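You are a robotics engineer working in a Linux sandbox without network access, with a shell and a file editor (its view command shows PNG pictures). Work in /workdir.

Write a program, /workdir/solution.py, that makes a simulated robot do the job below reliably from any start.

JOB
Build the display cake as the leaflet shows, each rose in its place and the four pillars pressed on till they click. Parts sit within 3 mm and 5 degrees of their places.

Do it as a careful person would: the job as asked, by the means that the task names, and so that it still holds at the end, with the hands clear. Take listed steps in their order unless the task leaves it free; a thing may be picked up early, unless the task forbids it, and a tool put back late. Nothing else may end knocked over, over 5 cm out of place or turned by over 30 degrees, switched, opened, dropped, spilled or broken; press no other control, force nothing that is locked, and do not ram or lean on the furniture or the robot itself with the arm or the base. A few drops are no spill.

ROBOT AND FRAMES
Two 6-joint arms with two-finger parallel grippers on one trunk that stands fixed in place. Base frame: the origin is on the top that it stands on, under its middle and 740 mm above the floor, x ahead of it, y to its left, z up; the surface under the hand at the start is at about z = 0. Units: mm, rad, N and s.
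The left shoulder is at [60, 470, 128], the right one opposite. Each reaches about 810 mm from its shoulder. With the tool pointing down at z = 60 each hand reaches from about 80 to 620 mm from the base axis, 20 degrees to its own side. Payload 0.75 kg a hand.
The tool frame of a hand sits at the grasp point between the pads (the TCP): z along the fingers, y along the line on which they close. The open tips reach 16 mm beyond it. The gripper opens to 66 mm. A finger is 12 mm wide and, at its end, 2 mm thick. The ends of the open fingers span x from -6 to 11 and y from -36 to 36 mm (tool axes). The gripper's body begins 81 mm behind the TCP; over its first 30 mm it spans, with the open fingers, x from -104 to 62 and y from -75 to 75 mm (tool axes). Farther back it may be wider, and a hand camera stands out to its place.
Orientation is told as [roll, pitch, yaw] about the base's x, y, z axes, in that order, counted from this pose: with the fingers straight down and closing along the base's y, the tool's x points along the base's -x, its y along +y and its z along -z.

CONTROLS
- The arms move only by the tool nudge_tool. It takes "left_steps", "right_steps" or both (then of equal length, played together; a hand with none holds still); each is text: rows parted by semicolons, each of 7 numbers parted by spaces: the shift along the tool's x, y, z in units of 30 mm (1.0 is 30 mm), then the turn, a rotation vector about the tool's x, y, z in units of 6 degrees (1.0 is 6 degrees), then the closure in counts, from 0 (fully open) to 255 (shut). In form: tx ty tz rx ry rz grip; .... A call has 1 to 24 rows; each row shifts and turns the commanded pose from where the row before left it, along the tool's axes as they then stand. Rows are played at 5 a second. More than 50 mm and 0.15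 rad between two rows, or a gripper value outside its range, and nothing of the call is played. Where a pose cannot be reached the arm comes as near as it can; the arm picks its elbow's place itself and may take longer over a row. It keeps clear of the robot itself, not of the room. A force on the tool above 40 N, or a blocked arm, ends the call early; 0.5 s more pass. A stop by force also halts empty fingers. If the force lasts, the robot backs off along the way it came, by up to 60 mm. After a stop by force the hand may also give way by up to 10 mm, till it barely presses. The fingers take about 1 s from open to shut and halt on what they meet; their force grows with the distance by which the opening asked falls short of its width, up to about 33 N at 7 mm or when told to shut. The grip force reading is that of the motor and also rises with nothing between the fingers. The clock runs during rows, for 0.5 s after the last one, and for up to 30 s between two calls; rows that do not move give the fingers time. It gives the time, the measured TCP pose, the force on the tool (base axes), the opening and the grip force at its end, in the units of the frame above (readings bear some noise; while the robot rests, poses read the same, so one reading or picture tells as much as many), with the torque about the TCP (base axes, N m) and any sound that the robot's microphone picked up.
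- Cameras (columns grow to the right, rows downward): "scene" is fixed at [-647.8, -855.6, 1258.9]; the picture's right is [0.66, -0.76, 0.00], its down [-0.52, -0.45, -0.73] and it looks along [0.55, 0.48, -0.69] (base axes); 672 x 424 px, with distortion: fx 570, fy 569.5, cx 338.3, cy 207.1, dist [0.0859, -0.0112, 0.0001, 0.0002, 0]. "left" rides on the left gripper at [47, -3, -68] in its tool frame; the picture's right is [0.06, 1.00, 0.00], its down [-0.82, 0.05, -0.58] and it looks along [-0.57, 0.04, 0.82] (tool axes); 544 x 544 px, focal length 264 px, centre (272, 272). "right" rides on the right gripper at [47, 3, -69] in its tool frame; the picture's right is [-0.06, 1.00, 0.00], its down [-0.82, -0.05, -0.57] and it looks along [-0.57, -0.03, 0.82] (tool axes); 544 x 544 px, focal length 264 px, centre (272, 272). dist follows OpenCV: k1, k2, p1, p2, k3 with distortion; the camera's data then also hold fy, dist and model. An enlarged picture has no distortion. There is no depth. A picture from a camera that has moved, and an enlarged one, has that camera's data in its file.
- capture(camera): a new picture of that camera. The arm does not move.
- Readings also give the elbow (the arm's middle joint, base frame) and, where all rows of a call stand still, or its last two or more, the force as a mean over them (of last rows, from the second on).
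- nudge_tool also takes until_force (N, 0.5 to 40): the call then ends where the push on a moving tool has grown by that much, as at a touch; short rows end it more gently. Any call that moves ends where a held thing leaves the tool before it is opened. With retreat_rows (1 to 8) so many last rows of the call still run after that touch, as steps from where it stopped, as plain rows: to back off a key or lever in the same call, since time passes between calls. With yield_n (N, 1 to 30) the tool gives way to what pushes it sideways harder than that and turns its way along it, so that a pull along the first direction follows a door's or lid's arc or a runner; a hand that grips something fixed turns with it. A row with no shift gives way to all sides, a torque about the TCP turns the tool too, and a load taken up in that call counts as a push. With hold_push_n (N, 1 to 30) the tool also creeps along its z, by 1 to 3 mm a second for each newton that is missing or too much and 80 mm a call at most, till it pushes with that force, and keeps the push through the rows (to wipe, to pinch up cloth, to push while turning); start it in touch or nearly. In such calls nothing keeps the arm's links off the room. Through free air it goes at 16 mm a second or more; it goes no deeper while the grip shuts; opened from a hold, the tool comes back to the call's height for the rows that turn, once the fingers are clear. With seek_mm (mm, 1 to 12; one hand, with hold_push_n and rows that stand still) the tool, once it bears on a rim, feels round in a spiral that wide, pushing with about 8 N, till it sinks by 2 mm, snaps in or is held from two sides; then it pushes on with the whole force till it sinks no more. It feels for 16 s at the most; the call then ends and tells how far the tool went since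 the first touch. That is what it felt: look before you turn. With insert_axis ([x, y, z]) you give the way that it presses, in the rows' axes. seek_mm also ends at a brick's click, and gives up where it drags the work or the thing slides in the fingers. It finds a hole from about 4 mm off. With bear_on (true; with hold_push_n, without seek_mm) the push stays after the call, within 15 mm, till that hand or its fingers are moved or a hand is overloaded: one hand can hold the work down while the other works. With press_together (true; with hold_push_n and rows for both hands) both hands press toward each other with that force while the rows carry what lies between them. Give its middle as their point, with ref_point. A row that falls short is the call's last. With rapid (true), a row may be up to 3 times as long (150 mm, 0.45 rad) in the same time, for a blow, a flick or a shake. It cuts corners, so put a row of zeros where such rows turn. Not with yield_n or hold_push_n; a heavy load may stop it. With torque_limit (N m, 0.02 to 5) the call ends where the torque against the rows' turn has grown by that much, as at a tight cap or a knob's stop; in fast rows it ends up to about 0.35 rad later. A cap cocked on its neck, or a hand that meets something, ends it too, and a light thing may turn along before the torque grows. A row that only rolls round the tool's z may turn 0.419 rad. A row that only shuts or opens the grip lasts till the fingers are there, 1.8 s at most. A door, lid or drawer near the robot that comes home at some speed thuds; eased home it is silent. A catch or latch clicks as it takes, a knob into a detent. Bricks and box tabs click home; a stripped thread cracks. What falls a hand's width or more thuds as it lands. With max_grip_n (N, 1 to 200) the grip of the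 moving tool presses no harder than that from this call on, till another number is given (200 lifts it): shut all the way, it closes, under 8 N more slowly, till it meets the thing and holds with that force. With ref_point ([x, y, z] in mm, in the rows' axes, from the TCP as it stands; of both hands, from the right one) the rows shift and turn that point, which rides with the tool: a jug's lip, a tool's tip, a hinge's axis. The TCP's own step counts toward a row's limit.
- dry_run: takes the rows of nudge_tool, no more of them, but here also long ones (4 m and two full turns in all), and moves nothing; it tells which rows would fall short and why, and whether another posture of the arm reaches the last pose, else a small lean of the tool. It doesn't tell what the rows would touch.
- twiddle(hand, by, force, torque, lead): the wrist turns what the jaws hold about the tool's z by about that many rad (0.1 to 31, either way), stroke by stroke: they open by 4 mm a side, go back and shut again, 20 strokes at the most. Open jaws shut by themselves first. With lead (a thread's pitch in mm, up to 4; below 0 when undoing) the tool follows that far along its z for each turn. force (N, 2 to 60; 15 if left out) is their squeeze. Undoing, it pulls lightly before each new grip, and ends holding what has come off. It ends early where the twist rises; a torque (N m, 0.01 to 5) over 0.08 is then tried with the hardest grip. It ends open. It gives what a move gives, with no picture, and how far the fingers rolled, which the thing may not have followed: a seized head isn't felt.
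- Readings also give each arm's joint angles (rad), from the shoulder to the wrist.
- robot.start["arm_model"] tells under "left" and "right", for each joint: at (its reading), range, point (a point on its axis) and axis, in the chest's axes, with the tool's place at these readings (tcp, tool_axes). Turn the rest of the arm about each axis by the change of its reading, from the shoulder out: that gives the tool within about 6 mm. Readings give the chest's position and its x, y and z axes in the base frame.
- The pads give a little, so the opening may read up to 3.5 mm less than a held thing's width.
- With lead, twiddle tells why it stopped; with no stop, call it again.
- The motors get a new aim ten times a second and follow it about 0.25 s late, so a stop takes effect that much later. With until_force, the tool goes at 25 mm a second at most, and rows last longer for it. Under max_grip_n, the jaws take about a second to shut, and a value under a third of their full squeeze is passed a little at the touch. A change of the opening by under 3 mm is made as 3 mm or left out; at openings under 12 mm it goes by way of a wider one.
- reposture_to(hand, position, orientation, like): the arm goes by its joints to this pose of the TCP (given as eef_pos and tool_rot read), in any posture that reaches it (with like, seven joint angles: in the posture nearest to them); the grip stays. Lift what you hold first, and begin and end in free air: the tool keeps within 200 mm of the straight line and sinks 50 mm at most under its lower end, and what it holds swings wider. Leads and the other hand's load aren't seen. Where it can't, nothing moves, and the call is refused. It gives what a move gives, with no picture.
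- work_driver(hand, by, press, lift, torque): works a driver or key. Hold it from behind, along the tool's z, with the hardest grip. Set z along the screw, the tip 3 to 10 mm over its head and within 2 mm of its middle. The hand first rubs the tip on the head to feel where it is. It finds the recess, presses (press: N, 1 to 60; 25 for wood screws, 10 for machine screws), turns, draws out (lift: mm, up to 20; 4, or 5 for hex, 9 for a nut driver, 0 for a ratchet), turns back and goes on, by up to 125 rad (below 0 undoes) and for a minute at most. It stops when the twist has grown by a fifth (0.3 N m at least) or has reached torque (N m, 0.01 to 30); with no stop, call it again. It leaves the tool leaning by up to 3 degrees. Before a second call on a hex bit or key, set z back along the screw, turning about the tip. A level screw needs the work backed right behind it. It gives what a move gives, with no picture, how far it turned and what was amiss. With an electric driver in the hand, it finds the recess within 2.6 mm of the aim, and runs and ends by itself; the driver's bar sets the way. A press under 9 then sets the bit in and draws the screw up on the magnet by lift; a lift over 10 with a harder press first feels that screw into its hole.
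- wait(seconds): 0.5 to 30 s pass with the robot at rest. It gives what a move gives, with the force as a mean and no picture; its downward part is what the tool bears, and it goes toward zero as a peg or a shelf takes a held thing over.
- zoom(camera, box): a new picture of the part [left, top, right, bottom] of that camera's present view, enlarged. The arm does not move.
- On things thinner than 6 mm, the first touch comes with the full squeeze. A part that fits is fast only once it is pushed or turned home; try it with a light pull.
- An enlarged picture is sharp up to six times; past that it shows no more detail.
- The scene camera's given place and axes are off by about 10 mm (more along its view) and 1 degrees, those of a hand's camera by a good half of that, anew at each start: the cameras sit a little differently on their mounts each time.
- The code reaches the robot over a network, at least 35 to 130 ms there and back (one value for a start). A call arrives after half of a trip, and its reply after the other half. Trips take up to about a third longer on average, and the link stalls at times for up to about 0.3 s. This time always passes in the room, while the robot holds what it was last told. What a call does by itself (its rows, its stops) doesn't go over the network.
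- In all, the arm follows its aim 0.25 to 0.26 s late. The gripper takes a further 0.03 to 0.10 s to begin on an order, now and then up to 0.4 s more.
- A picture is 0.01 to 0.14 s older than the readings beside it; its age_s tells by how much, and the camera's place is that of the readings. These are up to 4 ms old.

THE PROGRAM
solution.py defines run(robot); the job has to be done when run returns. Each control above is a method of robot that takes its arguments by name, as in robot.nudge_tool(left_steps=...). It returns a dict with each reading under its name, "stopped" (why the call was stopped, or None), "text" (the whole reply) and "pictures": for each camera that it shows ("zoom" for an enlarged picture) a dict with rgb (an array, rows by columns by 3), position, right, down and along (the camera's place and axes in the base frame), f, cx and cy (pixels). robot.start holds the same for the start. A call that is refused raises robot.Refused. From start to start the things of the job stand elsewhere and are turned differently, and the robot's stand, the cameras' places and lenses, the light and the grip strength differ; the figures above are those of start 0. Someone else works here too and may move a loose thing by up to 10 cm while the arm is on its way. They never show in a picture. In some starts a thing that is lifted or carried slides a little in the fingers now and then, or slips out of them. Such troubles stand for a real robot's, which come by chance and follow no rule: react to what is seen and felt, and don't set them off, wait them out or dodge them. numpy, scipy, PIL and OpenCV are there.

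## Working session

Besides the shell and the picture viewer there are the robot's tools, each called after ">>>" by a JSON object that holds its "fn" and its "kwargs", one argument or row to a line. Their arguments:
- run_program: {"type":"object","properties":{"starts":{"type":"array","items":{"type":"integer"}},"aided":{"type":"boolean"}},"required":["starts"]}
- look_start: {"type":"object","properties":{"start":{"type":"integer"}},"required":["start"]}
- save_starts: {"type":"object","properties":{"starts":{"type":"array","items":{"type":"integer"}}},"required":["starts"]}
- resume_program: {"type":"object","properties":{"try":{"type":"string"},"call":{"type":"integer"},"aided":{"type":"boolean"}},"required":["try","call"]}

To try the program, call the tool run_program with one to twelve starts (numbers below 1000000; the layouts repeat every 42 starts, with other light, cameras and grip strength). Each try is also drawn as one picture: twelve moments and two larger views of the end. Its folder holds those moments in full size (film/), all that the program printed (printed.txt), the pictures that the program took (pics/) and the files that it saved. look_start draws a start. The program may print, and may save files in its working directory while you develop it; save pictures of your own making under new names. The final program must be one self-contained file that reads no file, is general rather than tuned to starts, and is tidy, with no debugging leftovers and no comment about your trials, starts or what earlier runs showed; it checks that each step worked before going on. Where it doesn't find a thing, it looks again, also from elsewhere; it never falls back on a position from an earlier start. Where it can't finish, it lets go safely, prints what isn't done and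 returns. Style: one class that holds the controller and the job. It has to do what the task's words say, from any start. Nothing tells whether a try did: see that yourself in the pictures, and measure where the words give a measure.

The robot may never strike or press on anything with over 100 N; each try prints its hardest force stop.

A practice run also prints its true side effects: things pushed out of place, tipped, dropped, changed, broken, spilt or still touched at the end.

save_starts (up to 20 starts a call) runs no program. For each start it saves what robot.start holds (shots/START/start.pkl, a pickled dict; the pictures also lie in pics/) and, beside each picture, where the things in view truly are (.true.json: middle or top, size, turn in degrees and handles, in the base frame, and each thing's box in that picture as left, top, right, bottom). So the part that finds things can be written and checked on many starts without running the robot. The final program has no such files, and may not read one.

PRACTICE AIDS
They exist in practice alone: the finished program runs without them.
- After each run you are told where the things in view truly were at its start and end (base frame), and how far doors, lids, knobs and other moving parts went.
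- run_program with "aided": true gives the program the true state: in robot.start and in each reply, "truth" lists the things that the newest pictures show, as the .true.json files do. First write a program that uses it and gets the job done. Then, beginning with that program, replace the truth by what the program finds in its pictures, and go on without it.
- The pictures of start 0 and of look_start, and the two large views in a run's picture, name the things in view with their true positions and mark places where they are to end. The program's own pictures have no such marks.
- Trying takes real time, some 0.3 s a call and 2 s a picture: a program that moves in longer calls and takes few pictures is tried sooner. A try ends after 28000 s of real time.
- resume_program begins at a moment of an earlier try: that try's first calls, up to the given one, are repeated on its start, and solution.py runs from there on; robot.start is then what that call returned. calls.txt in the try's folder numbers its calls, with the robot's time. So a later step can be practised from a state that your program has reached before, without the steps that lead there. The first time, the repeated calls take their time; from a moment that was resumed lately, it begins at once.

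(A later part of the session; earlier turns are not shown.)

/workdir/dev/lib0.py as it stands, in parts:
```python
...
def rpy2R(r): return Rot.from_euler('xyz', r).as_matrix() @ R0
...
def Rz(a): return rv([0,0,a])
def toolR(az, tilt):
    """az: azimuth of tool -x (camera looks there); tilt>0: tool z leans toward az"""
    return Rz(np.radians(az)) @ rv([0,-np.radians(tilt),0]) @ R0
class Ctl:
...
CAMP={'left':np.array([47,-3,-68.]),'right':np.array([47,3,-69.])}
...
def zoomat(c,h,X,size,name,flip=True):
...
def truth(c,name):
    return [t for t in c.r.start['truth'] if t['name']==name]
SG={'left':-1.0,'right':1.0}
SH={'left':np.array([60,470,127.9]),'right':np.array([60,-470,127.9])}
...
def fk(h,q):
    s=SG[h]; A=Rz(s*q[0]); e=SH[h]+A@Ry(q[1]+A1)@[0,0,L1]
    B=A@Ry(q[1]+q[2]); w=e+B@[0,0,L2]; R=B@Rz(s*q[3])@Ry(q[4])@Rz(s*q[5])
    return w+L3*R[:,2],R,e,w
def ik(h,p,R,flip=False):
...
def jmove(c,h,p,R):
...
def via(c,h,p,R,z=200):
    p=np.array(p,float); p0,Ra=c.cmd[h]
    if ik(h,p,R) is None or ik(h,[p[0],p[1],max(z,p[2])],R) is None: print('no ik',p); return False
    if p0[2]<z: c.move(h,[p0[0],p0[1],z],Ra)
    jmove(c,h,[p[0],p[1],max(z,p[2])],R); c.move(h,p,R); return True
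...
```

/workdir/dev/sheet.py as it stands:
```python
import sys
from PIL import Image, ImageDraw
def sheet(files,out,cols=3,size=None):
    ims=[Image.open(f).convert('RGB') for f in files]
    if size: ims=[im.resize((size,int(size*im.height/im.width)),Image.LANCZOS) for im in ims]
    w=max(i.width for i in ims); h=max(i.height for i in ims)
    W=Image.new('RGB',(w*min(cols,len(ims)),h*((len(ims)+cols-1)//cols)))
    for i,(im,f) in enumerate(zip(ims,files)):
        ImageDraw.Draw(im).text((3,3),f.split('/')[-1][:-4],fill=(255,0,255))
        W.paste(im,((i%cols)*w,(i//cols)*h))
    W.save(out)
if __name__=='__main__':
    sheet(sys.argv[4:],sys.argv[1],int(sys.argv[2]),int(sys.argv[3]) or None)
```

>>> {"fn": "run_program", "kwargs": {
  "starts": [0],
  "aided": true
}}

```text
start 0: the program ran to its end; ended at 87 s after 61 calls; force stops 0; side effects: none; picture: runs/006_start0/film.png
truly, at the start (base frame, mm): bottom tier middle [300.0, 0.0, 49.0], turned -90.0 degrees; red paste rose middle [493.0, 217.0, 18.0], turned -178.0 degrees; pink paste rose middle [93.0, 335.0, 18.0], turned 123.0 degrees; yellow paste rose middle [392.0, 319.0, 18.0], turned 120.0 degrees; white paste rose middle [113.0, 167.0, 18.0], turned 11.0 degrees; upper plate middle [375.0, -215.0, 17.0], turned -90.0 degrees; top tier middle [381.0, 208.0, 24.0], turned -85.0 degrees; heart topper middle [441.0, 396.0, 31.0], turned -65.0 degrees; cake pillar middle [118.0, -69.0, 11.0], turned 83.0 degrees; cake pillar middle [356.0, -330.0, 11.0], turned -90.0 degrees; cake pillar middle [240.0, -383.0, 11.0], turned 177.0 degrees; cake pillar middle [166.0, -287.0, 11.0], turned 112.0 degrees; flower block middle [270.0, 275.0, 12.0], turned -90.0 degrees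; display cake leaflet middle [558.0, -250.0, 133.0], turned -91.0 degrees
truly, at the end (base frame, mm): bottom tier middle [300.0, 0.0, 49.0], turned -90.0 degrees; red paste rose middle [493.0, 217.0, 18.0], turned -178.0 degrees; pink paste rose middle [93.0, 335.0, 18.0], turned 123.0 degrees; yellow paste rose middle [392.0, 319.0, 18.0], turned 120.0 degrees; white paste rose middle [113.0, 167.0, 18.0], turned 11.0 degrees; upper plate middle [375.0, -215.0, 17.0], turned -90.0 degrees; top tier middle [381.0, 208.0, 24.0], turned -85.0 degrees; heart topper middle [441.0, 396.0, 31.0], turned -65.0 degrees; cake pillar middle [118.0, -69.0, 11.0], turned 83.0 degrees; cake pillar middle [356.0, -330.0, 11.0], turned -90.0 degrees; cake pillar middle [240.0, -383.0, 11.0], turned 177.0 degrees; cake pillar middle [166.0, -287.0, 11.0], turned 112.0 degrees; flower block middle [270.0, 275.0, 12.0], turned -90.0 degrees; display cake leaflet middle [558.0, -250.0, 133.0], turned -91.0 degrees
no ik [320.83745269  30.09152676 279.25840392]
```

```bash
cd /workdir; R=runs/006_start0; python3 dev/sheet.py v/a.png 3 0 $R/{plate_top,plate_side,pil_top,pil_a,pil_b,cake_side}.png; python3 dev/sheet.py v/b.png 4 0 $R/{red_top,red_side,yel_top,yel_side,heart_top,heart_side,tier_top,tier_side}.png
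```

```text
(no output)
```

View /workdir/v/a.png

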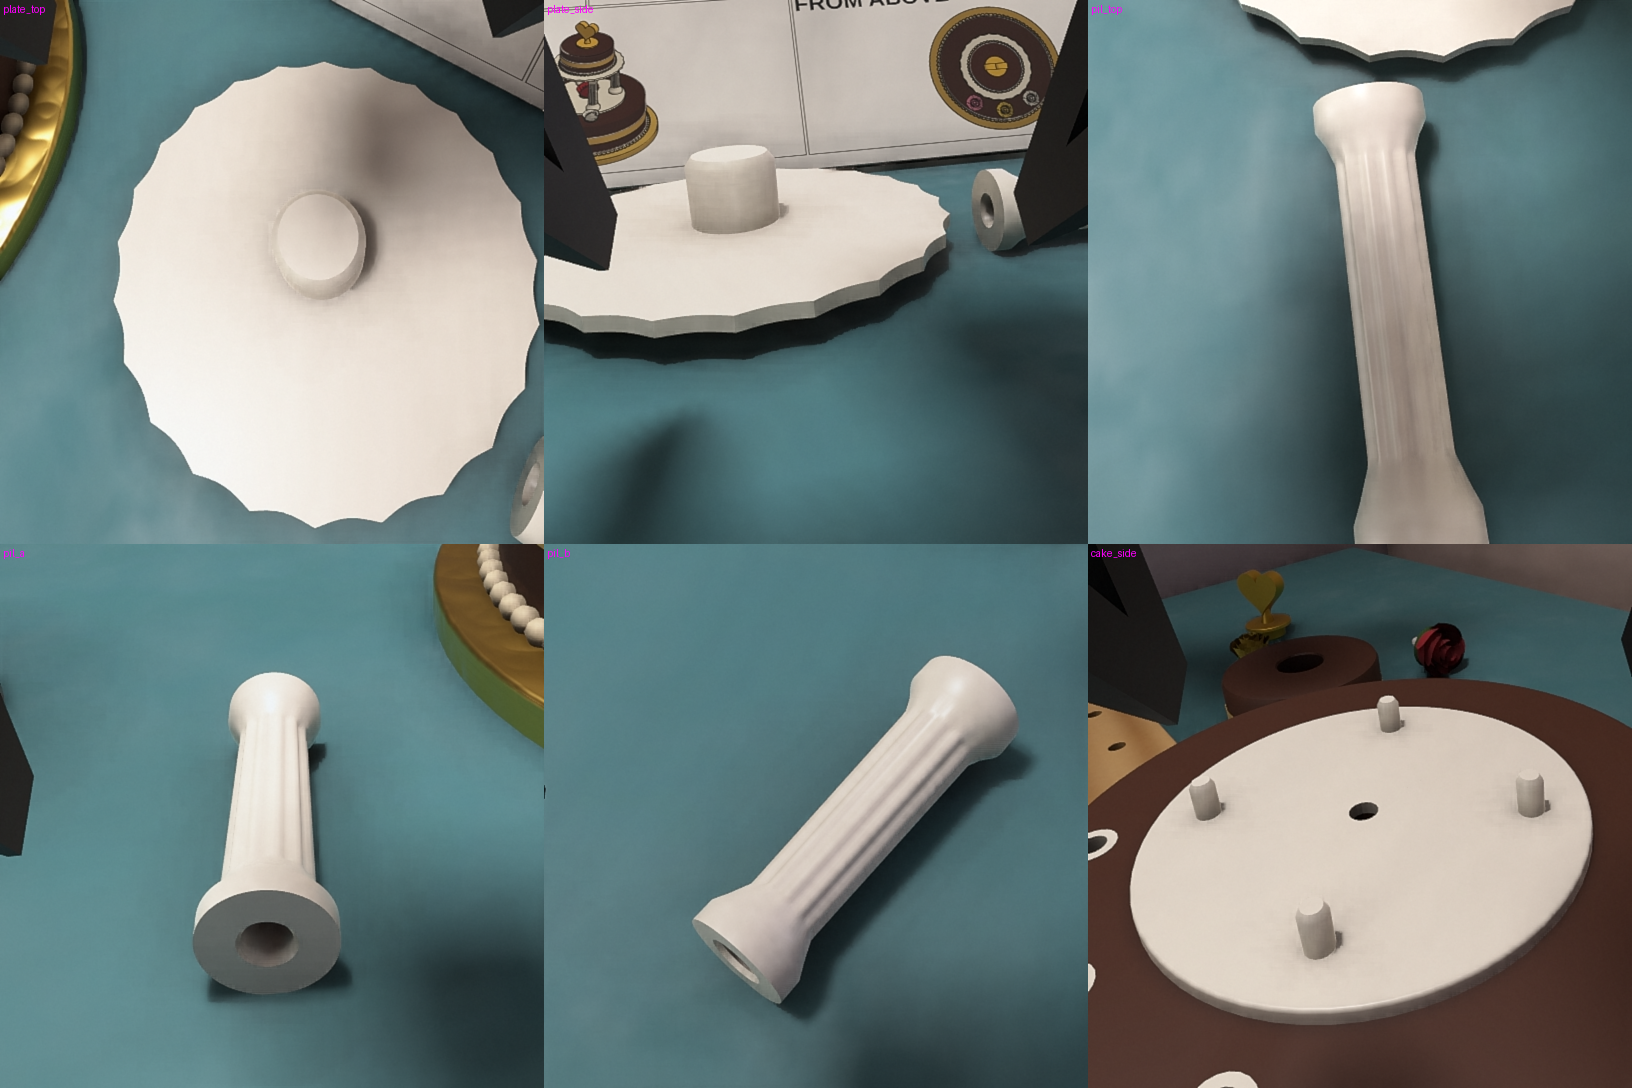

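View /workdir/v/b.png

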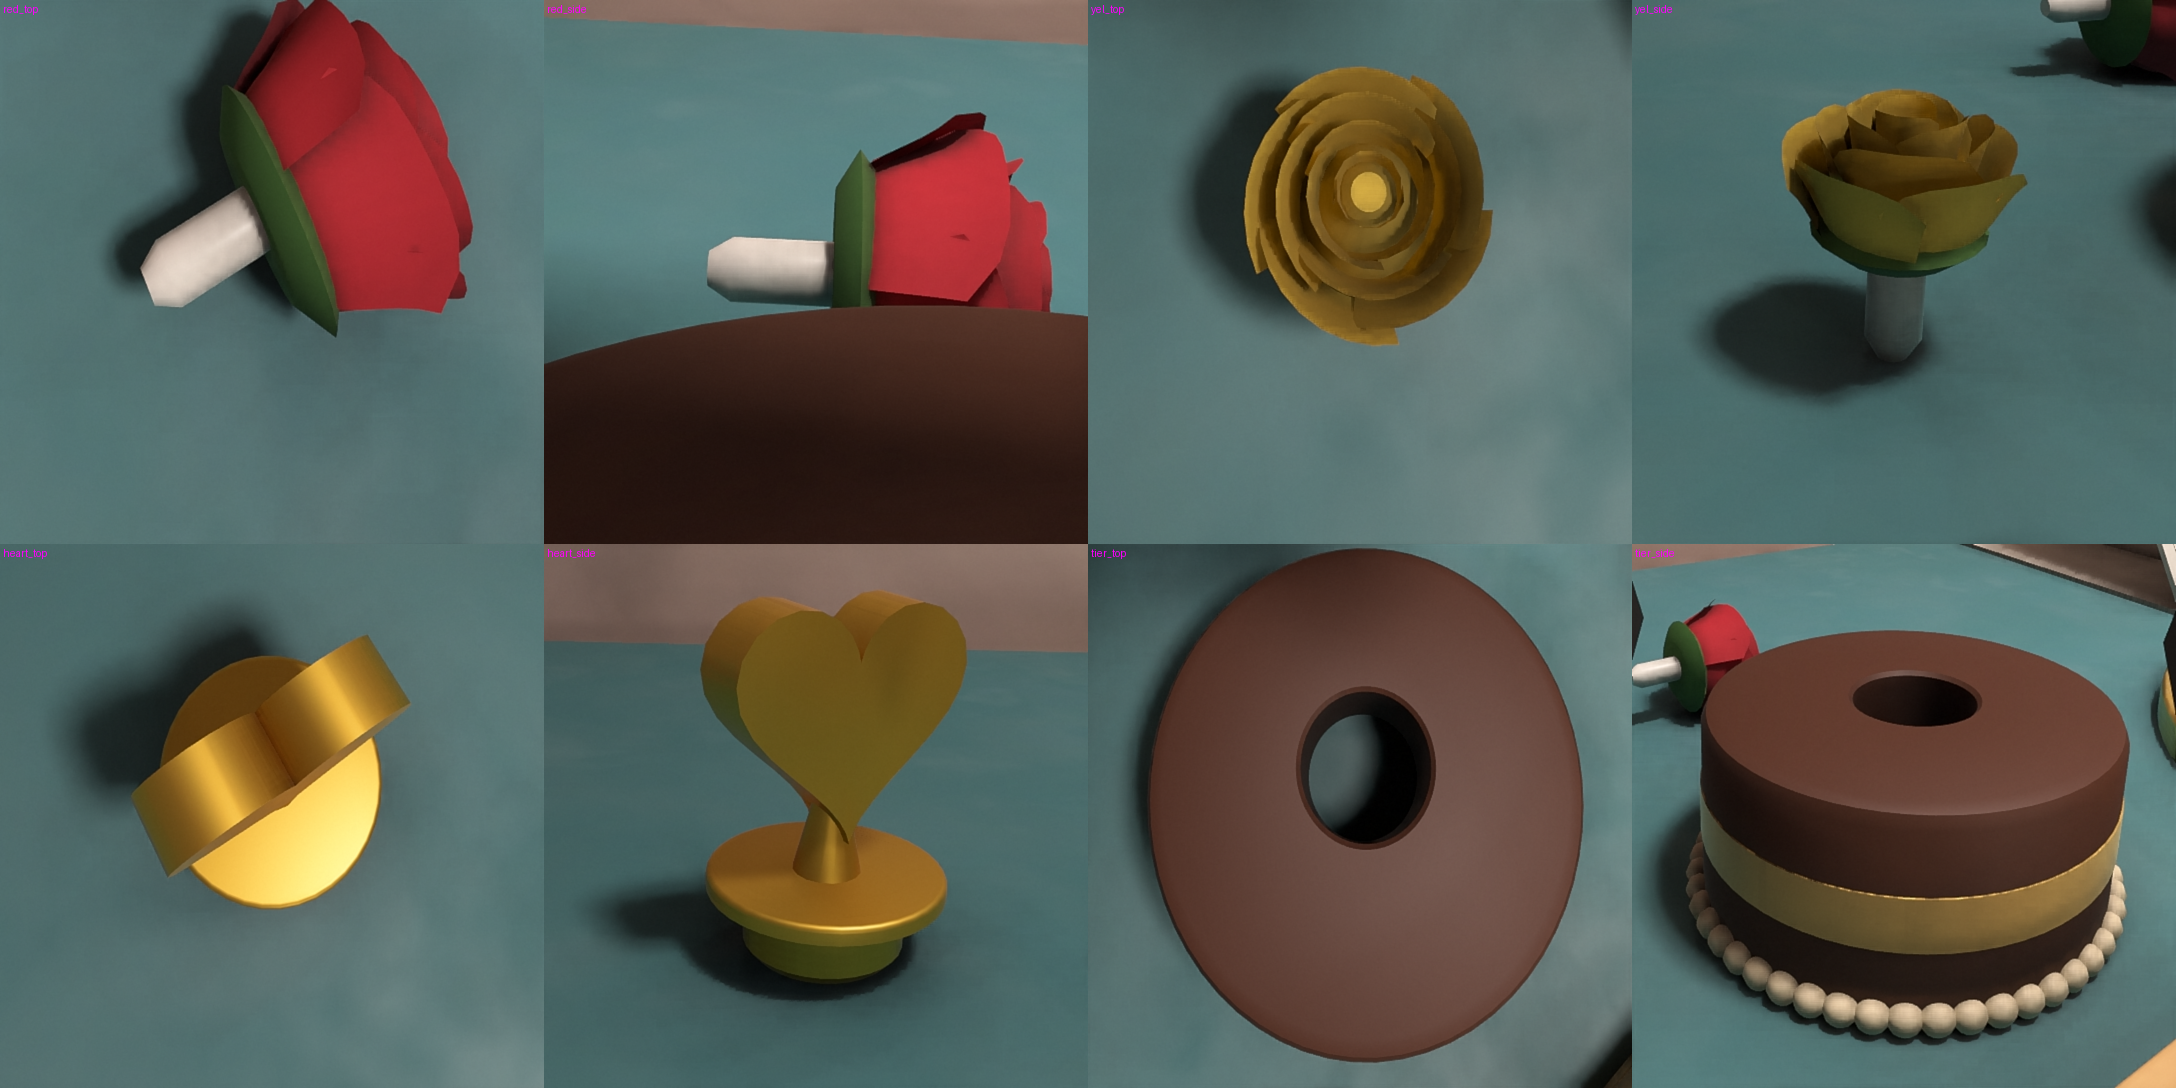

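```bash
cd /workdir; python3 - <<'EOF'
import sys; sys.path.insert(0,'dev')
from lib0 import *
np.set_printoptions(precision=3,suppress=True,linewidth=200)
ims=[]
for k in range(20):
    s=pickle.load(open(f'shots/{k}/start.pkl','rb'))
    for h in ('left','right'):
        P=s['pictures'][h]; p=np.array(s[h+'_eef_pos']); R=rpy2R(s[h+'_tool_rot'])
        if k%2==0 or k==11: print(k,h,np.round(R.T@(P['position']-p),1),R.T@P['right'],R.T@P['along'],P['f'],P['cx'],P['cy'],P.get('dist'),P['rgb'].shape)
    ims.append(s['pictures']['left']['rgb'])
    if k==11: print(s['pictures']['scene']['position'],s['text'])
W=Image.new('RGB',(400*5,400*2))
for i,k in enumerate([2,3,4,5,7,9,11,13,15,18]): W.paste(Image.fromarray(ims[k]).resize((400,400),Image.LANCZOS),((i%5)*400,(i//5)*400))
W.save('v/a.png')
EOF
```

```text
0 left [ 46.3  -3.1 -67.2] [ 0.062  0.998 -0.001] [-0.573  0.036  0.819] 264.4 272.0 272.0 None (544, 544, 3)
0 right [ 46.7   1.9 -68.2] [-0.059  0.998 -0.001] [-0.573 -0.033  0.819] 264.4 272.0 272.0 None (544, 544, 3)
2 left [ 45.8  -2.5 -67.3] [0.058 0.998 0.001] [-0.575  0.033  0.818] 264.4 272.0 272.0 None (544, 544, 3)
2 right [ 46.7   2.  -68.3] [-0.061  0.998  0.001] [-0.575 -0.035  0.817] 264.4 272.0 272.0 None (544, 544, 3)
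4 left [ 47.7  -2.8 -67.7] [0.059 0.998 0.001] [-0.574  0.033  0.818] 264.4 272.0 272.0 None (544, 544, 3)
4 right [ 47.1   3.7 -68.3] [-0.061  0.998  0.001] [-0.573 -0.036  0.819] 264.4 272.0 272.0 None (544, 544, 3)
6 left [ 48.1  -3.4 -67.1] [0.059 0.998 0.004] [-0.576  0.031  0.817] 264.4 272.0 272.0 None (544, 544, 3)
6 right [ 47.8   3.7 -68.2] [-0.06   0.998  0.004] [-0.574 -0.038  0.818] 264.4 272.0 272.0 None (544, 544, 3)
8 left [ 50.4  -2.7 -65.2] [0.06  0.998 0.   ] [-0.575  0.034  0.817] 264.4 272.0 272.0 None (544, 544, 3)
8 right [ 47.3   3.8 -68.3] [-0.06   0.998 -0.   ] [-0.574 -0.034  0.818] 264.4 272.0 272.0 None (544, 544, 3)
10 left [ 47.9  -3.1 -67.2] [0.06  0.998 0.   ] [-0.576  0.034  0.816] 264.4 272.0 272.0 None (544, 544, 3)
10 right [ 47.7   3.3 -68.2] [-0.06   0.998 -0.001] [-0.576 -0.034  0.817] 264.4 272.0 272.0 None (544, 544, 3)
11 left [ 47.2  -3.6 -67.3] [ 0.06   0.998 -0.002] [-0.574  0.036  0.818] 264.4 272.0 272.0 None (544, 544, 3)
11 right [ 47.9   2.7 -68.5] [-0.061  0.998 -0.002] [-0.573 -0.033  0.819] 264.4 272.0 272.0 None (544, 544, 3)
[ -500.6 -1160.4  1130.7] clock: 0.0
left_eef_pos: [313.0, 163.0, 243.8]
left_tool_rot: [0.012, 0.01, -0.005]
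left_contact_force: [-0.2, 0.1, 0.2]
left_moment: [-0.02, 0.02, 0.0]
left_opening: 65.9
left_gripper_force: 0.1
left_joint angles: [0.881, 0.145, 0.0, 1.335, 0.0, 1.677, 0.876]
left_elbow: [124.7, 390.9, 416.0]
right_eef_pos: [344.8, -74.3, 242.5]
right_tool_rot: [-0.016, 0.01, 0.004]
right_contact_force: [0.3, -0.4, -0.3]
right_moment: [0.01, -0.05, 0.04]
right_opening: 65.9
right_gripper_force: 0.0
right_joint angles: [0.948, 0.536, 0.0, 0.744, 0.0, 1.881, 0.942]
right_elbow: [179.1, -303.9, 355.8]
chest position: [0.1, -0.0, 128.2]
chest axes: [[1.0, -0.0002, 0.0], [0.0002, 1.0, 0.0], [0.0, 0.0, 1.0]]
12 left [ 47.8  -3.  -67.5] [ 0.061  0.998 -0.001] [-0.575  0.036  0.817] 264.4 272.0 272.0 None (544, 544, 3)
12 right [ 47.3   3.1 -68.1] [-0.058  0.998 -0.   ] [-0.576 -0.033  0.817] 264.4 272.0 272.0 None (544, 544, 3)
14 left [ 47.6  -3.9 -67.2] [ 0.06   0.998 -0.   ] [-0.574  0.035  0.818] 264.4 272.0 272.0 None (544, 544, 3)
14 right [ 49.2   3.  -67.5] [-0.059  0.998  0.001] [-0.573 -0.035  0.819] 264.4 272.0 272.0 None (544, 544, 3)
16 left [ 46.1  -2.4 -67.1] [ 0.059  0.998 -0.   ] [-0.573  0.034  0.819] 264.4 272.0 272.0 None (544, 544, 3)
16 right [ 46.3   2.6 -68.4] [-0.059  0.998  0.001] [-0.573 -0.035  0.819] 264.4 272.0 272.0 None (544, 544, 3)
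18 left [ 48.1  -2.7 -67.3] [ 0.06   0.998 -0.001] [-0.573  0.035  0.819] 264.4 272.0 272.0 None (544, 544, 3)
18 right [ 47.5   3.8 -68.1] [-0.059  0.998  0.001] [-0.573 -0.034  0.819] 264.4 272.0 272.0 None (544, 544, 3)
```

View /workdir/v/a.png

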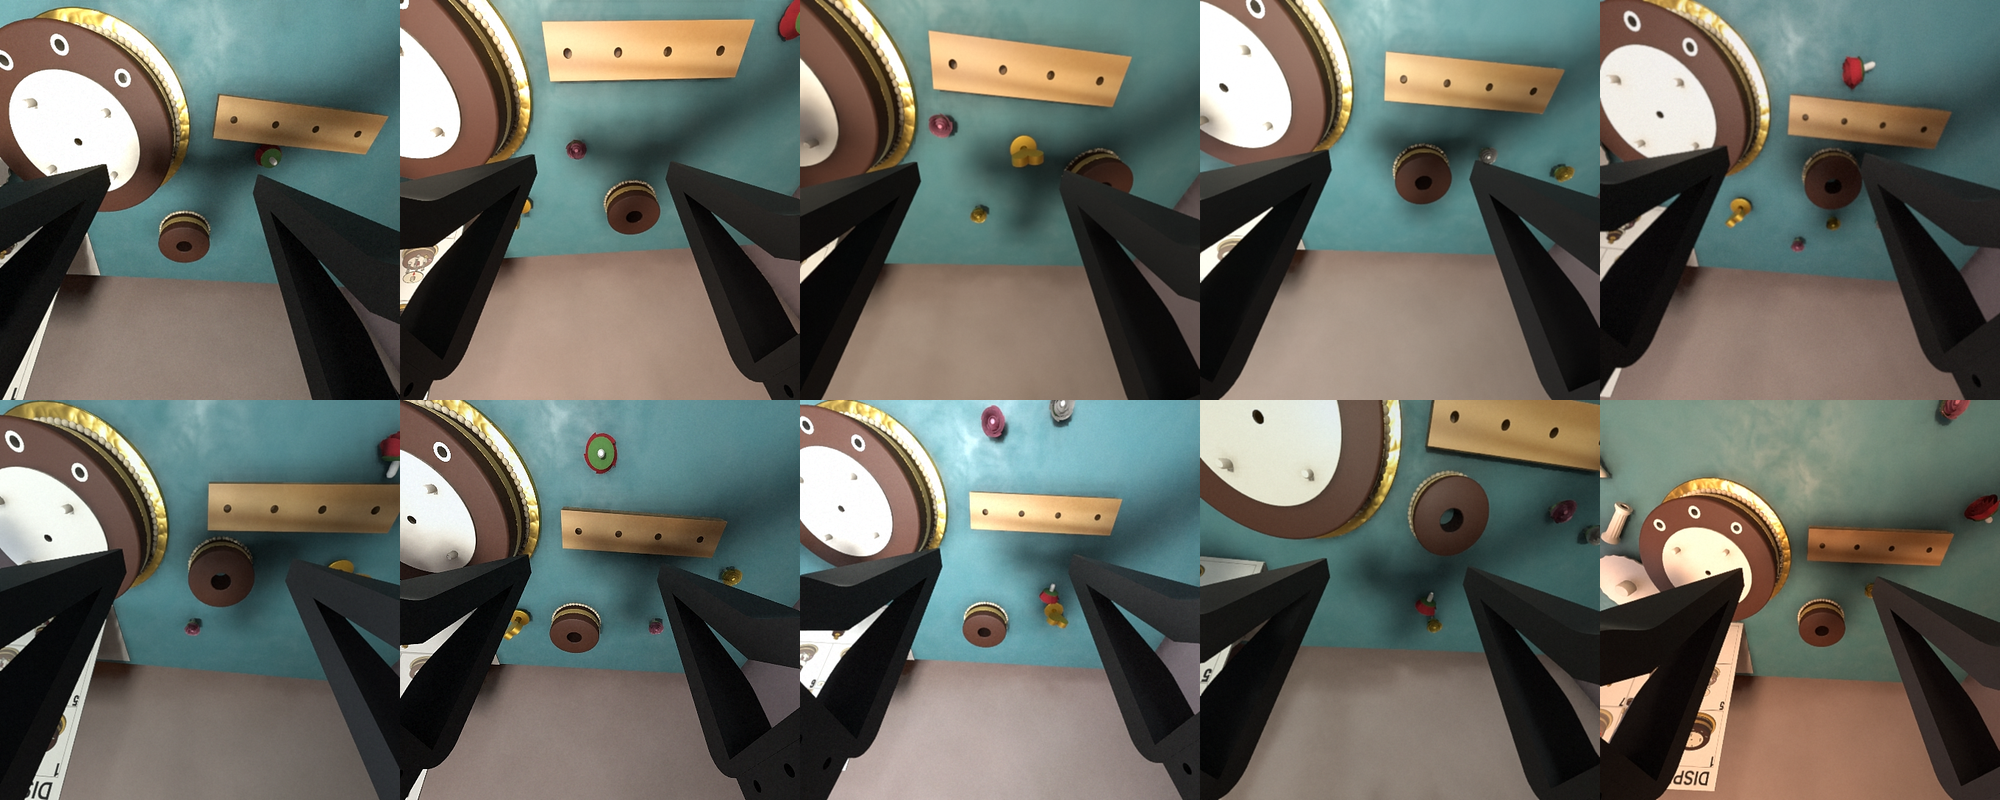

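```bash
cd /workdir; python3 - <<'EOF'
import sys; sys.path.insert(0,'dev')
from lib0 import *
import cv2, json
outs=[]
for k in (0,1,7,13,15,19):
    s=pickle.load(open(f'shots/{k}/start.pkl','rb')); P=s['pictures']['scene']
    xs=np.arange(1000,-400,-2.5); ys=np.arange(900,-900,-3.0)
    X=np.stack(list(np.meshgrid(xs,ys,indexing='ij'))+[np.zeros((len(xs),len(ys)))],-1)
    d=X-P['position']; z=d@P['along']; x=d@P['right']/z; y=d@P['down']/z; r2=x*x+y*y; g=1+P['dist'][0]*r2+P['dist'][1]*r2*r2
    u=(P['cx']+P['f']*x*g-.5).astype('f4'); v=(P['cy']+P['fy']*y*g-.5).astype('f4'); u[r2>1.5]=-5
    im=cv2.remap(P['rgb'],u,v,cv2.INTER_LINEAR)
    for a in range(-400,1001,100): cv2.line(im,(0,int((1000-a)/2.5)),(600,int((1000-a)/2.5)),(255,255,0) if a%500==0 else (120,120,0),1)
    for a in range(-900,901,100): cv2.line(im,(int((900-a)/3),0),(int((900-a)/3),560),(255,255,0) if a%500==0 else (120,120,0),1)
    cv2.putText(im,str(k),(5,20),0,.7,(255,0,255),2)
    outs.append(im)
Image.fromarray(np.vstack([np.hstack(outs[:3]),np.hstack(outs[3:])])).save('v/a.png')
EOF
```

```text
(no output)
```

View /workdir/v/a.png

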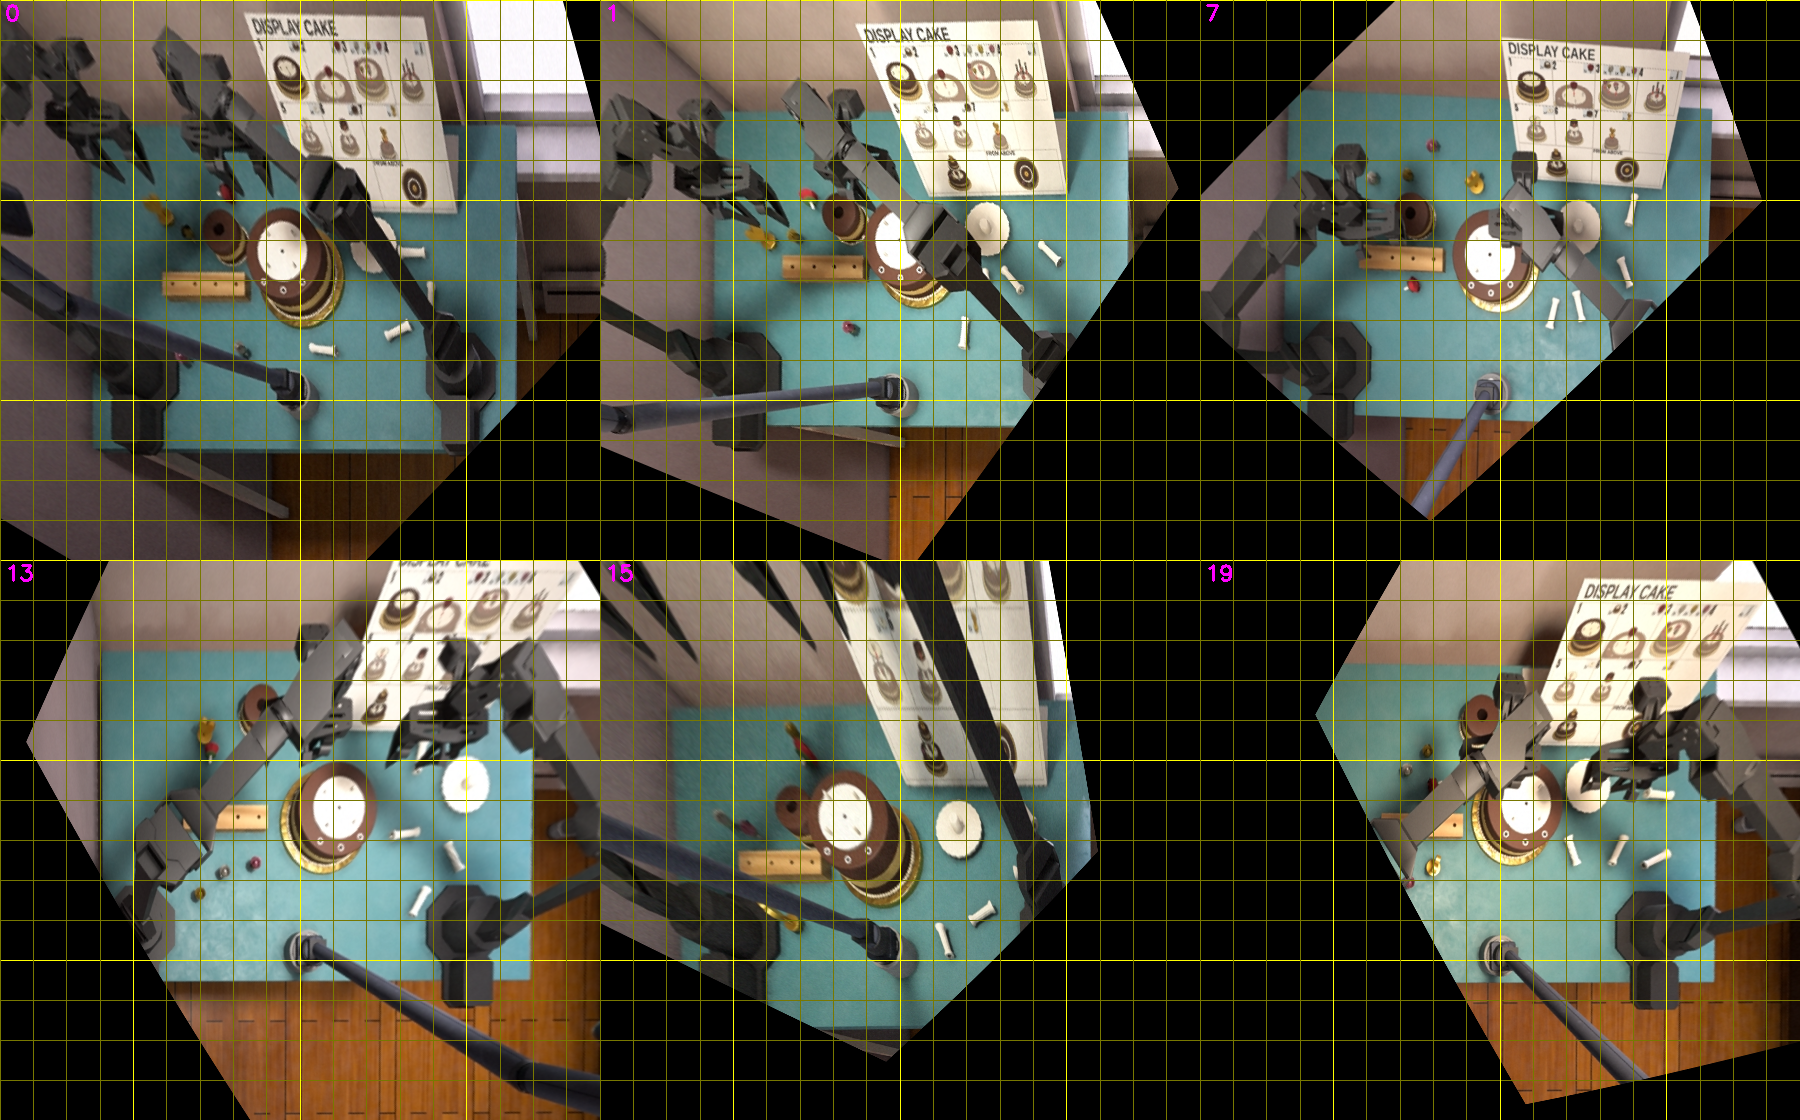

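```bash
cd /workdir; cat > dev/e4.py <<'EOF'
def run(robot):
    c=Ctl(robot); c.show=lambda h:None
    R=toolR(90,55)
    X=np.array([200,130,290.])
    via(c,'right',np.array([200,-230,330.])-R@CAMP['right'],R)
    for k,(az,g) in enumerate([(0,0),(-90,0),(-90,255),(-170,0)]):
        c.grip['left']=g
        jmove(c,'left',[200,130,230],toolR(az,0))
        robot.wait(seconds=1.5)
        zoomat(c,'right',X+[0,0,30],300,'grip%d'%k)
        zoomat(c,'right',X-[0,0,35],130,'fing%d'%k)
EOF
cat dev/lib0.py dev/e4.py > solution.py
```

```text
(no output)
```

>>> {"fn": "run_program", "kwargs": {
  "starts": [0],
  "aided": true
}}

```text
start 0: the program ran to its end; ended at 27 s after 18 calls; force stops 0; side effects: none; picture: runs/007_start0/film.png
truly, at the start (base frame, mm): bottom tier middle [300.0, 0.0, 49.0], turned -90.0 degrees; red paste rose middle [493.0, 217.0, 18.0], turned -178.0 degrees; pink paste rose middle [93.0, 335.0, 18.0], turned 123.0 degrees; yellow paste rose middle [392.0, 319.0, 18.0], turned 120.0 degrees; white paste rose middle [113.0, 167.0, 18.0], turned 11.0 degrees; upper plate middle [375.0, -215.0, 17.0], turned -90.0 degrees; top tier middle [381.0, 208.0, 24.0], turned -85.0 degrees; heart topper middle [441.0, 396.0, 31.0], turned -65.0 degrees; cake pillar middle [118.0, -69.0, 11.0], turned 83.0 degrees; cake pillar middle [356.0, -330.0, 11.0], turned -90.0 degrees; cake pillar middle [240.0, -383.0, 11.0], turned 177.0 degrees; cake pillar middle [166.0, -287.0, 11.0], turned 112.0 degrees; flower block middle [270.0, 275.0, 12.0], turned -90.0 degrees; display cake leaflet middle [558.0, -250.0, 133.0], turned -91.0 degrees
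truly, at the end (base frame, mm): bottom tier middle [300.0, 0.0, 49.0], turned -90.0 degrees; red paste rose middle [493.0, 217.0, 18.0], turned -178.0 degrees; pink paste rose middle [93.0, 335.0, 18.0], turned 123.0 degrees; yellow paste rose middle [392.0, 319.0, 18.0], turned 120.0 degrees; white paste rose middle [113.0, 167.0, 18.0], turned 11.0 degrees; upper plate middle [375.0, -215.0, 17.0], turned -90.0 degrees; top tier middle [381.0, 208.0, 24.0], turned -85.0 degrees; heart topper middle [441.0, 396.0, 31.0], turned -65.0 degrees; cake pillar middle [118.0, -69.0, 11.0], turned 83.0 degrees; cake pillar middle [166.0, -287.0, 11.0], turned 112.0 degrees; flower block middle [270.0, 275.0, 12.0], turned -90.0 degrees; display cake leaflet middle [558.0, -250.0, 133.0], turned -91.0 degrees
```

```bash
cd /workdir; R=runs/007_start0; python3 dev/sheet.py v/a.png 3 0 $R/{grip0,grip1,grip2,fing0,fing1,fing2}.png
```

```text
(no output)
```

View /workdir/v/a.png

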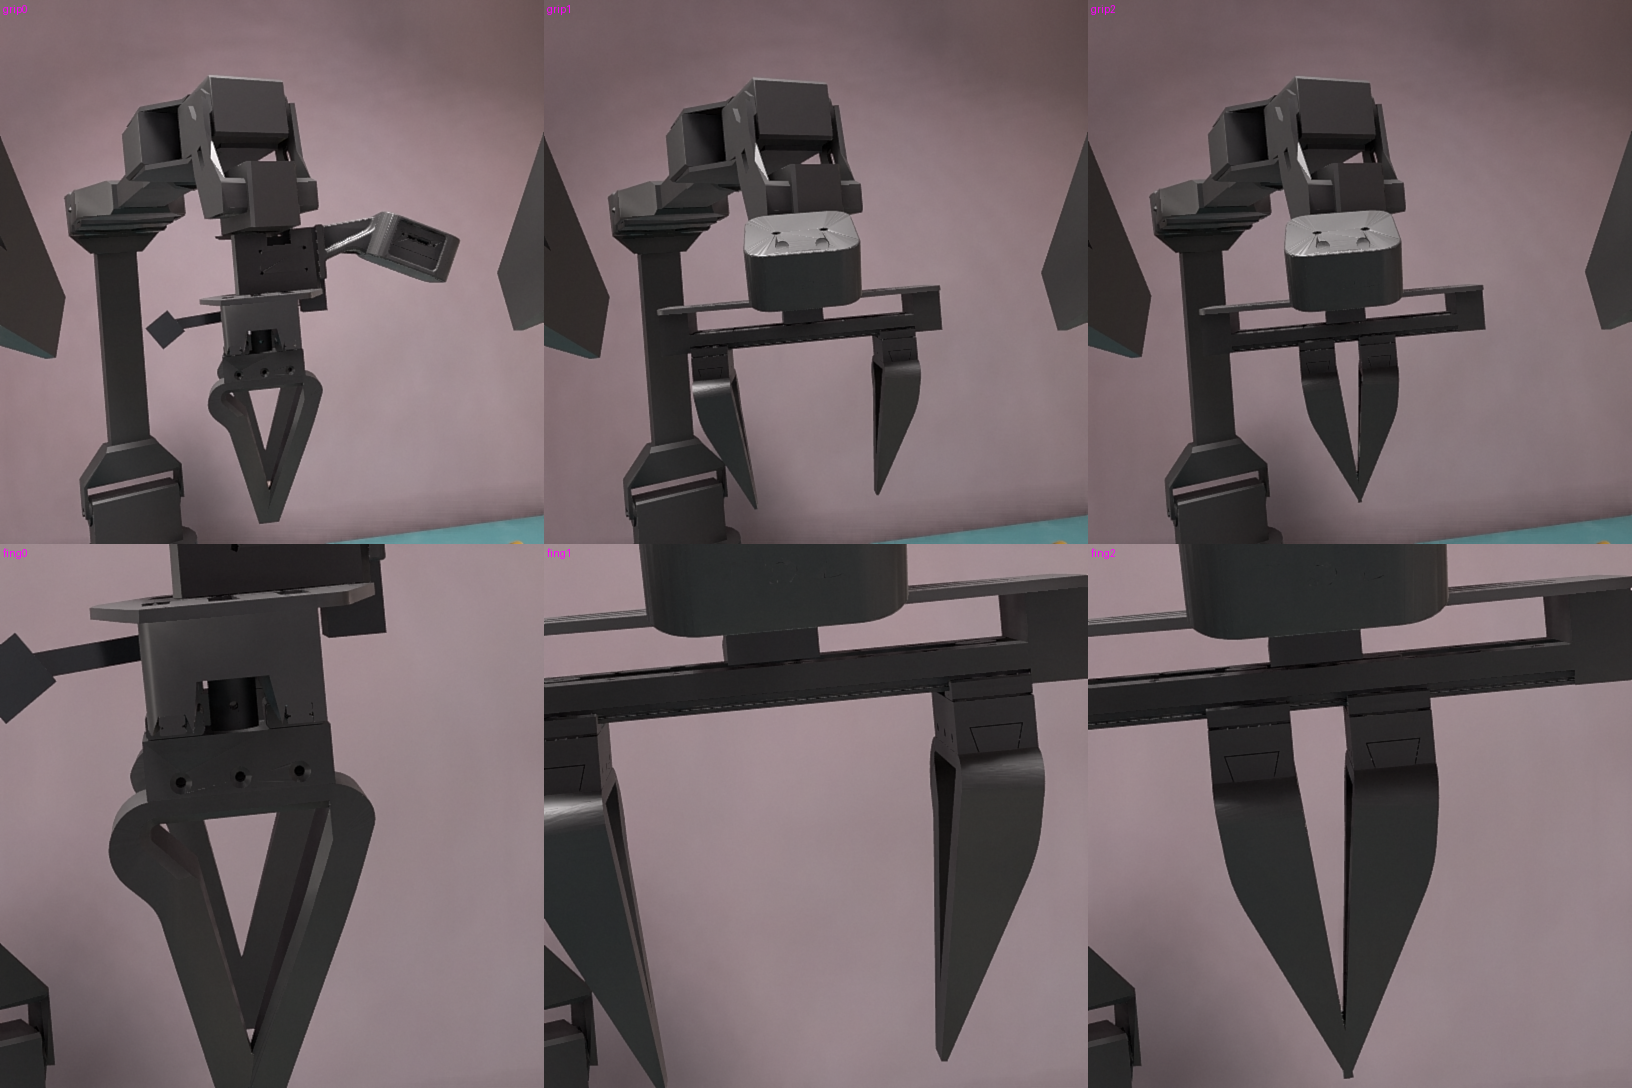

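```bash
cd /workdir; cat >> dev/lib0.py <<'EOF'
def body(h,q):
    p,R,e,w=fk(h,q)
    T=[(0,s*35,12,6) for s in(-1,1)]+[(x,s*50,-50,18) for s in(-1,1) for x in(-15,15)]+[(47,0,-68,14)]+[(0,y,-93,30) for y in(-50,0,50)]+[(0,0,-130,32),(0,0,-165,32),(0,0,-200,40),(-78,0,-135,35)]
    T=np.array(T,float)
    P=np.vstack([p+T[:,:3]@R.T,[w+(e-w)*t for t in(.25,.5,.75,1)]]); r=np.r_[T[:,3],35,35,40,45]
    return P,r
def safe(h,q,C,L):
    P,r=body(h,q)
    if (P[:,2]-r).min()<135: return False
    if (P[:,1]+r).max()>C[1]+590 or (P[:,0]+r).max()>C[0]+340: return False
    if (np.hypot(P[:,0],P[:,1])-r).min()<90: return False
    if np.any((P[:,0]+r>L[0]-96+P[:,2]*.5-40)&(P[:,1]-r<L[1]+240)&(P[:,2]-r<300)): return False
    if np.any(SG[h]*P[:,1]+r>200): return False
    d=P[:12]-SH[h]
    if (np.hypot(d[:,0],d[:,1])-r[:12]).min()<90: return False
    return True
EOF
cat > dev/e5.py <<'EOF'
def run(robot):
    c=Ctl(robot); c.show=lambda h:None
    C=np.array(truth(c,'bottom tier')[0]['centre']); C[2]=85; L=np.array(truth(c,'display cake leaflet')[0]['centre'])
    rng=np.random.default_rng(1); data=[]
    park={'left':([330,400,260],toolR(-10,0)),'right':([300,-440,300],toolR(10,0))}
    via(c,'left',*park['left'])
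    for h in('right','left'):
        n=0
        while n<22:
            az=rng.uniform(-180,180); el=rng.uniform(25,90); dist=rng.uniform(190,420)
            d=Rz(np.radians(az))@[np.cos(np.radians(el)),0,-np.sin(np.radians(el))]
            cam=C-dist*d
            R=Rot.random(random_state=rng).as_matrix()
            if R[2,2]>-0.15: continue
            al=R@[-.574,0,.819]; dn=R@[-.819,0,-.574]; rt=R[:,1]
            if d@al<.5 or abs(d@rt/(d@al))>.35 or not -.6<d@dn/(d@al)<-.3: continue
            p=cam-R@CAMP[h]; q=ik(h,p,R); q0=ik(h,*c.cmd[h])
            if q is None or q[4]<.3 or abs(q[3])>1.6 or abs(q[5])>2.6: continue
            if not all(safe(h,q0+(q-q0)*t,C,L) for t in np.linspace(0.1,1,14)): continue
            jmove(c,h,p,R); rep=robot.wait(seconds=0.6)
            r=robot.capture(camera=h)
            data.append(dict(h=h,rep=rep,pic=r['pictures'][h],cmd=q,prev=q0)); n+=1
            if n==1: print(r.keys())
        via(c,h,*park[h])
    pickle.dump(data,open('cal.pkl','wb'))
EOF
cat dev/lib0.py dev/e5.py > solution.py
```

```text
(no output)
```

>>> {"fn": "run_program", "kwargs": {
  "starts": [0,2],
  "aided": true
}}

```text
start 0: the program ran to its end; ended at 285 s after 154 calls; force stops 0; side effects: none; picture: runs/008_start0/film.png
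truly, at the start (base frame, mm): bottom tier middle [300.0, 0.0, 49.0], turned -90.0 degrees; red paste rose middle [493.0, 217.0, 18.0], turned -178.0 degrees; pink paste rose middle [93.0, 335.0, 18.0], turned 123.0 degrees; yellow paste rose middle [392.0, 319.0, 18.0], turned 120.0 degrees; white paste rose middle [113.0, 167.0, 18.0], turned 11.0 degrees; upper plate middle [375.0, -215.0, 17.0], turned -90.0 degrees; top tier middle [381.0, 208.0, 24.0], turned -85.0 degrees; heart topper middle [441.0, 396.0, 31.0], turned -65.0 degrees; cake pillar middle [118.0, -69.0, 11.0], turned 83.0 degrees; cake pillar middle [356.0, -330.0, 11.0], turned -90.0 degrees; cake pillar middle [240.0, -383.0, 11.0], turned 177.0 degrees; cake pillar middle [166.0, -287.0, 11.0], turned 112.0 degrees; flower block middle [270.0, 275.0, 12.0], turned -90.0 degrees; display cake leaflet middle [558.0, -250.0, 133.0], turned -91.0 degrees
truly, at the end (base frame, mm): bottom tier middle [300.0, 0.0, 49.0], turned -90.0 degrees; red paste rose middle [493.0, 217.0, 18.0], turned -178.0 degrees; pink paste rose middle [93.0, 335.0, 18.0], turned 123.0 degrees; yellow paste rose middle [392.0, 319.0, 18.0], turned 120.0 degrees; white paste rose middle [113.0, 167.0, 18.0], turned 11.0 degrees; upper plate middle [375.0, -215.0, 17.0], turned -90.0 degrees; top tier middle [381.0, 208.0, 24.0], turned -85.0 degrees; heart topper middle [441.0, 396.0, 31.0], turned -65.0 degrees; cake pillar middle [118.0, -69.0, 11.0], turned 83.0 degrees; cake pillar middle [356.0, -330.0, 11.0], turned -90.0 degrees; cake pillar middle [240.0, -383.0, 11.0], turned 177.0 degrees; cake pillar middle [166.0, -287.0, 11.0], turned 112.0 degrees; flower block middle [270.0, 275.0, 12.0], turned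 -90.0 degrees; display cake leaflet middle [558.0, -250.0, 133.0], turned -91.0 degrees
dict_keys(['stopped', 'text', 'taken', 'truth', 'pictures'])
dict_keys(['stopped', 'text', 'taken', 'truth', 'pictures'])

start 2: the program ran to its end; ended at 248 s after 154 calls; force stops 0; side effects: none; picture: runs/008_start2/film.png
truly, at the start (base frame, mm): bottom tier middle [350.0, 46.0, 49.0], turned -91.0 degrees; red paste rose middle [370.0, 299.0, 22.0], turned -146.0 degrees; pink paste rose middle [583.0, 383.0, 18.0], turned -119.0 degrees; yellow paste rose middle [172.0, 259.0, 18.0], turned 25.0 degrees; white paste rose middle [503.0, 402.0, 18.0], turned -12.0 degrees; upper plate middle [415.0, -180.0, 17.0], turned -104.0 degrees; top tier middle [553.0, 177.0, 24.0], turned -4.0 degrees; heart topper middle [148.0, 335.0, 31.0], turned 73.0 degrees; cake pillar middle [178.0, -180.0, 11.0], turned -58.0 degrees; cake pillar middle [249.0, -250.0, 11.0], turned -107.0 degrees; cake pillar middle [214.0, -376.0, 11.0], turned -175.0 degrees; cake pillar middle [398.0, -349.0, 11.0], turned 108.0 degrees; flower block middle [320.0, 325.0, 12.0], turned -90.0 degrees; display cake leaflet middle [628.0, -236.0, 133.0], turned -89.0 degrees
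truly, at the end (base frame, mm): bottom tier middle [350.0, 46.0, 49.0], turned -91.0 degrees; red paste rose middle [370.0, 299.0, 22.0], turned -146.0 degrees; pink paste rose middle [583.0, 383.0, 18.0], turned -119.0 degrees; yellow paste rose middle [172.0, 259.0, 18.0], turned 25.0 degrees; white paste rose middle [503.0, 402.0, 18.0], turned -12.0 degrees; upper plate middle [415.0, -180.0, 17.0], turned -104.0 degrees; top tier middle [553.0, 177.0, 24.0], turned -4.0 degrees; heart topper middle [148.0, 335.0, 31.0], turned 73.0 degrees; cake pillar middle [178.0, -180.0, 11.0], turned -58.0 degrees; cake pillar middle [249.0, -250.0, 11.0], turned -107.0 degrees; cake pillar middle [214.0, -376.0, 11.0], turned -175.0 degrees; cake pillar middle [398.0, -349.0, 11.0], turned 108.0 degrees; flower block middle [320.0, 325.0, 12.0], turned -90.0 degrees
dict_keys(['stopped', 'text', 'taken', 'truth', 'pictures'])
dict_keys(['stopped', 'text', 'taken', 'truth', 'pictures'])
```

```bash
cd /workdir; python3 - <<'EOF'
import pickle, numpy as np
from PIL import Image
ims=[]
for k in (0,2):
    D=pickle.load(open(f'runs/008_start{k}/cal.pkl','rb'))
    ims+=[D[i]['pic']['rgb'] for i in (0,7,25,37)]
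Image.fromarray(np.vstack([np.hstack(ims[:4]),np.hstack(ims[4:])])).resize((1800,900),Image.LANCZOS).save('v/a.png')
EOF
```

```text
(no output)
```

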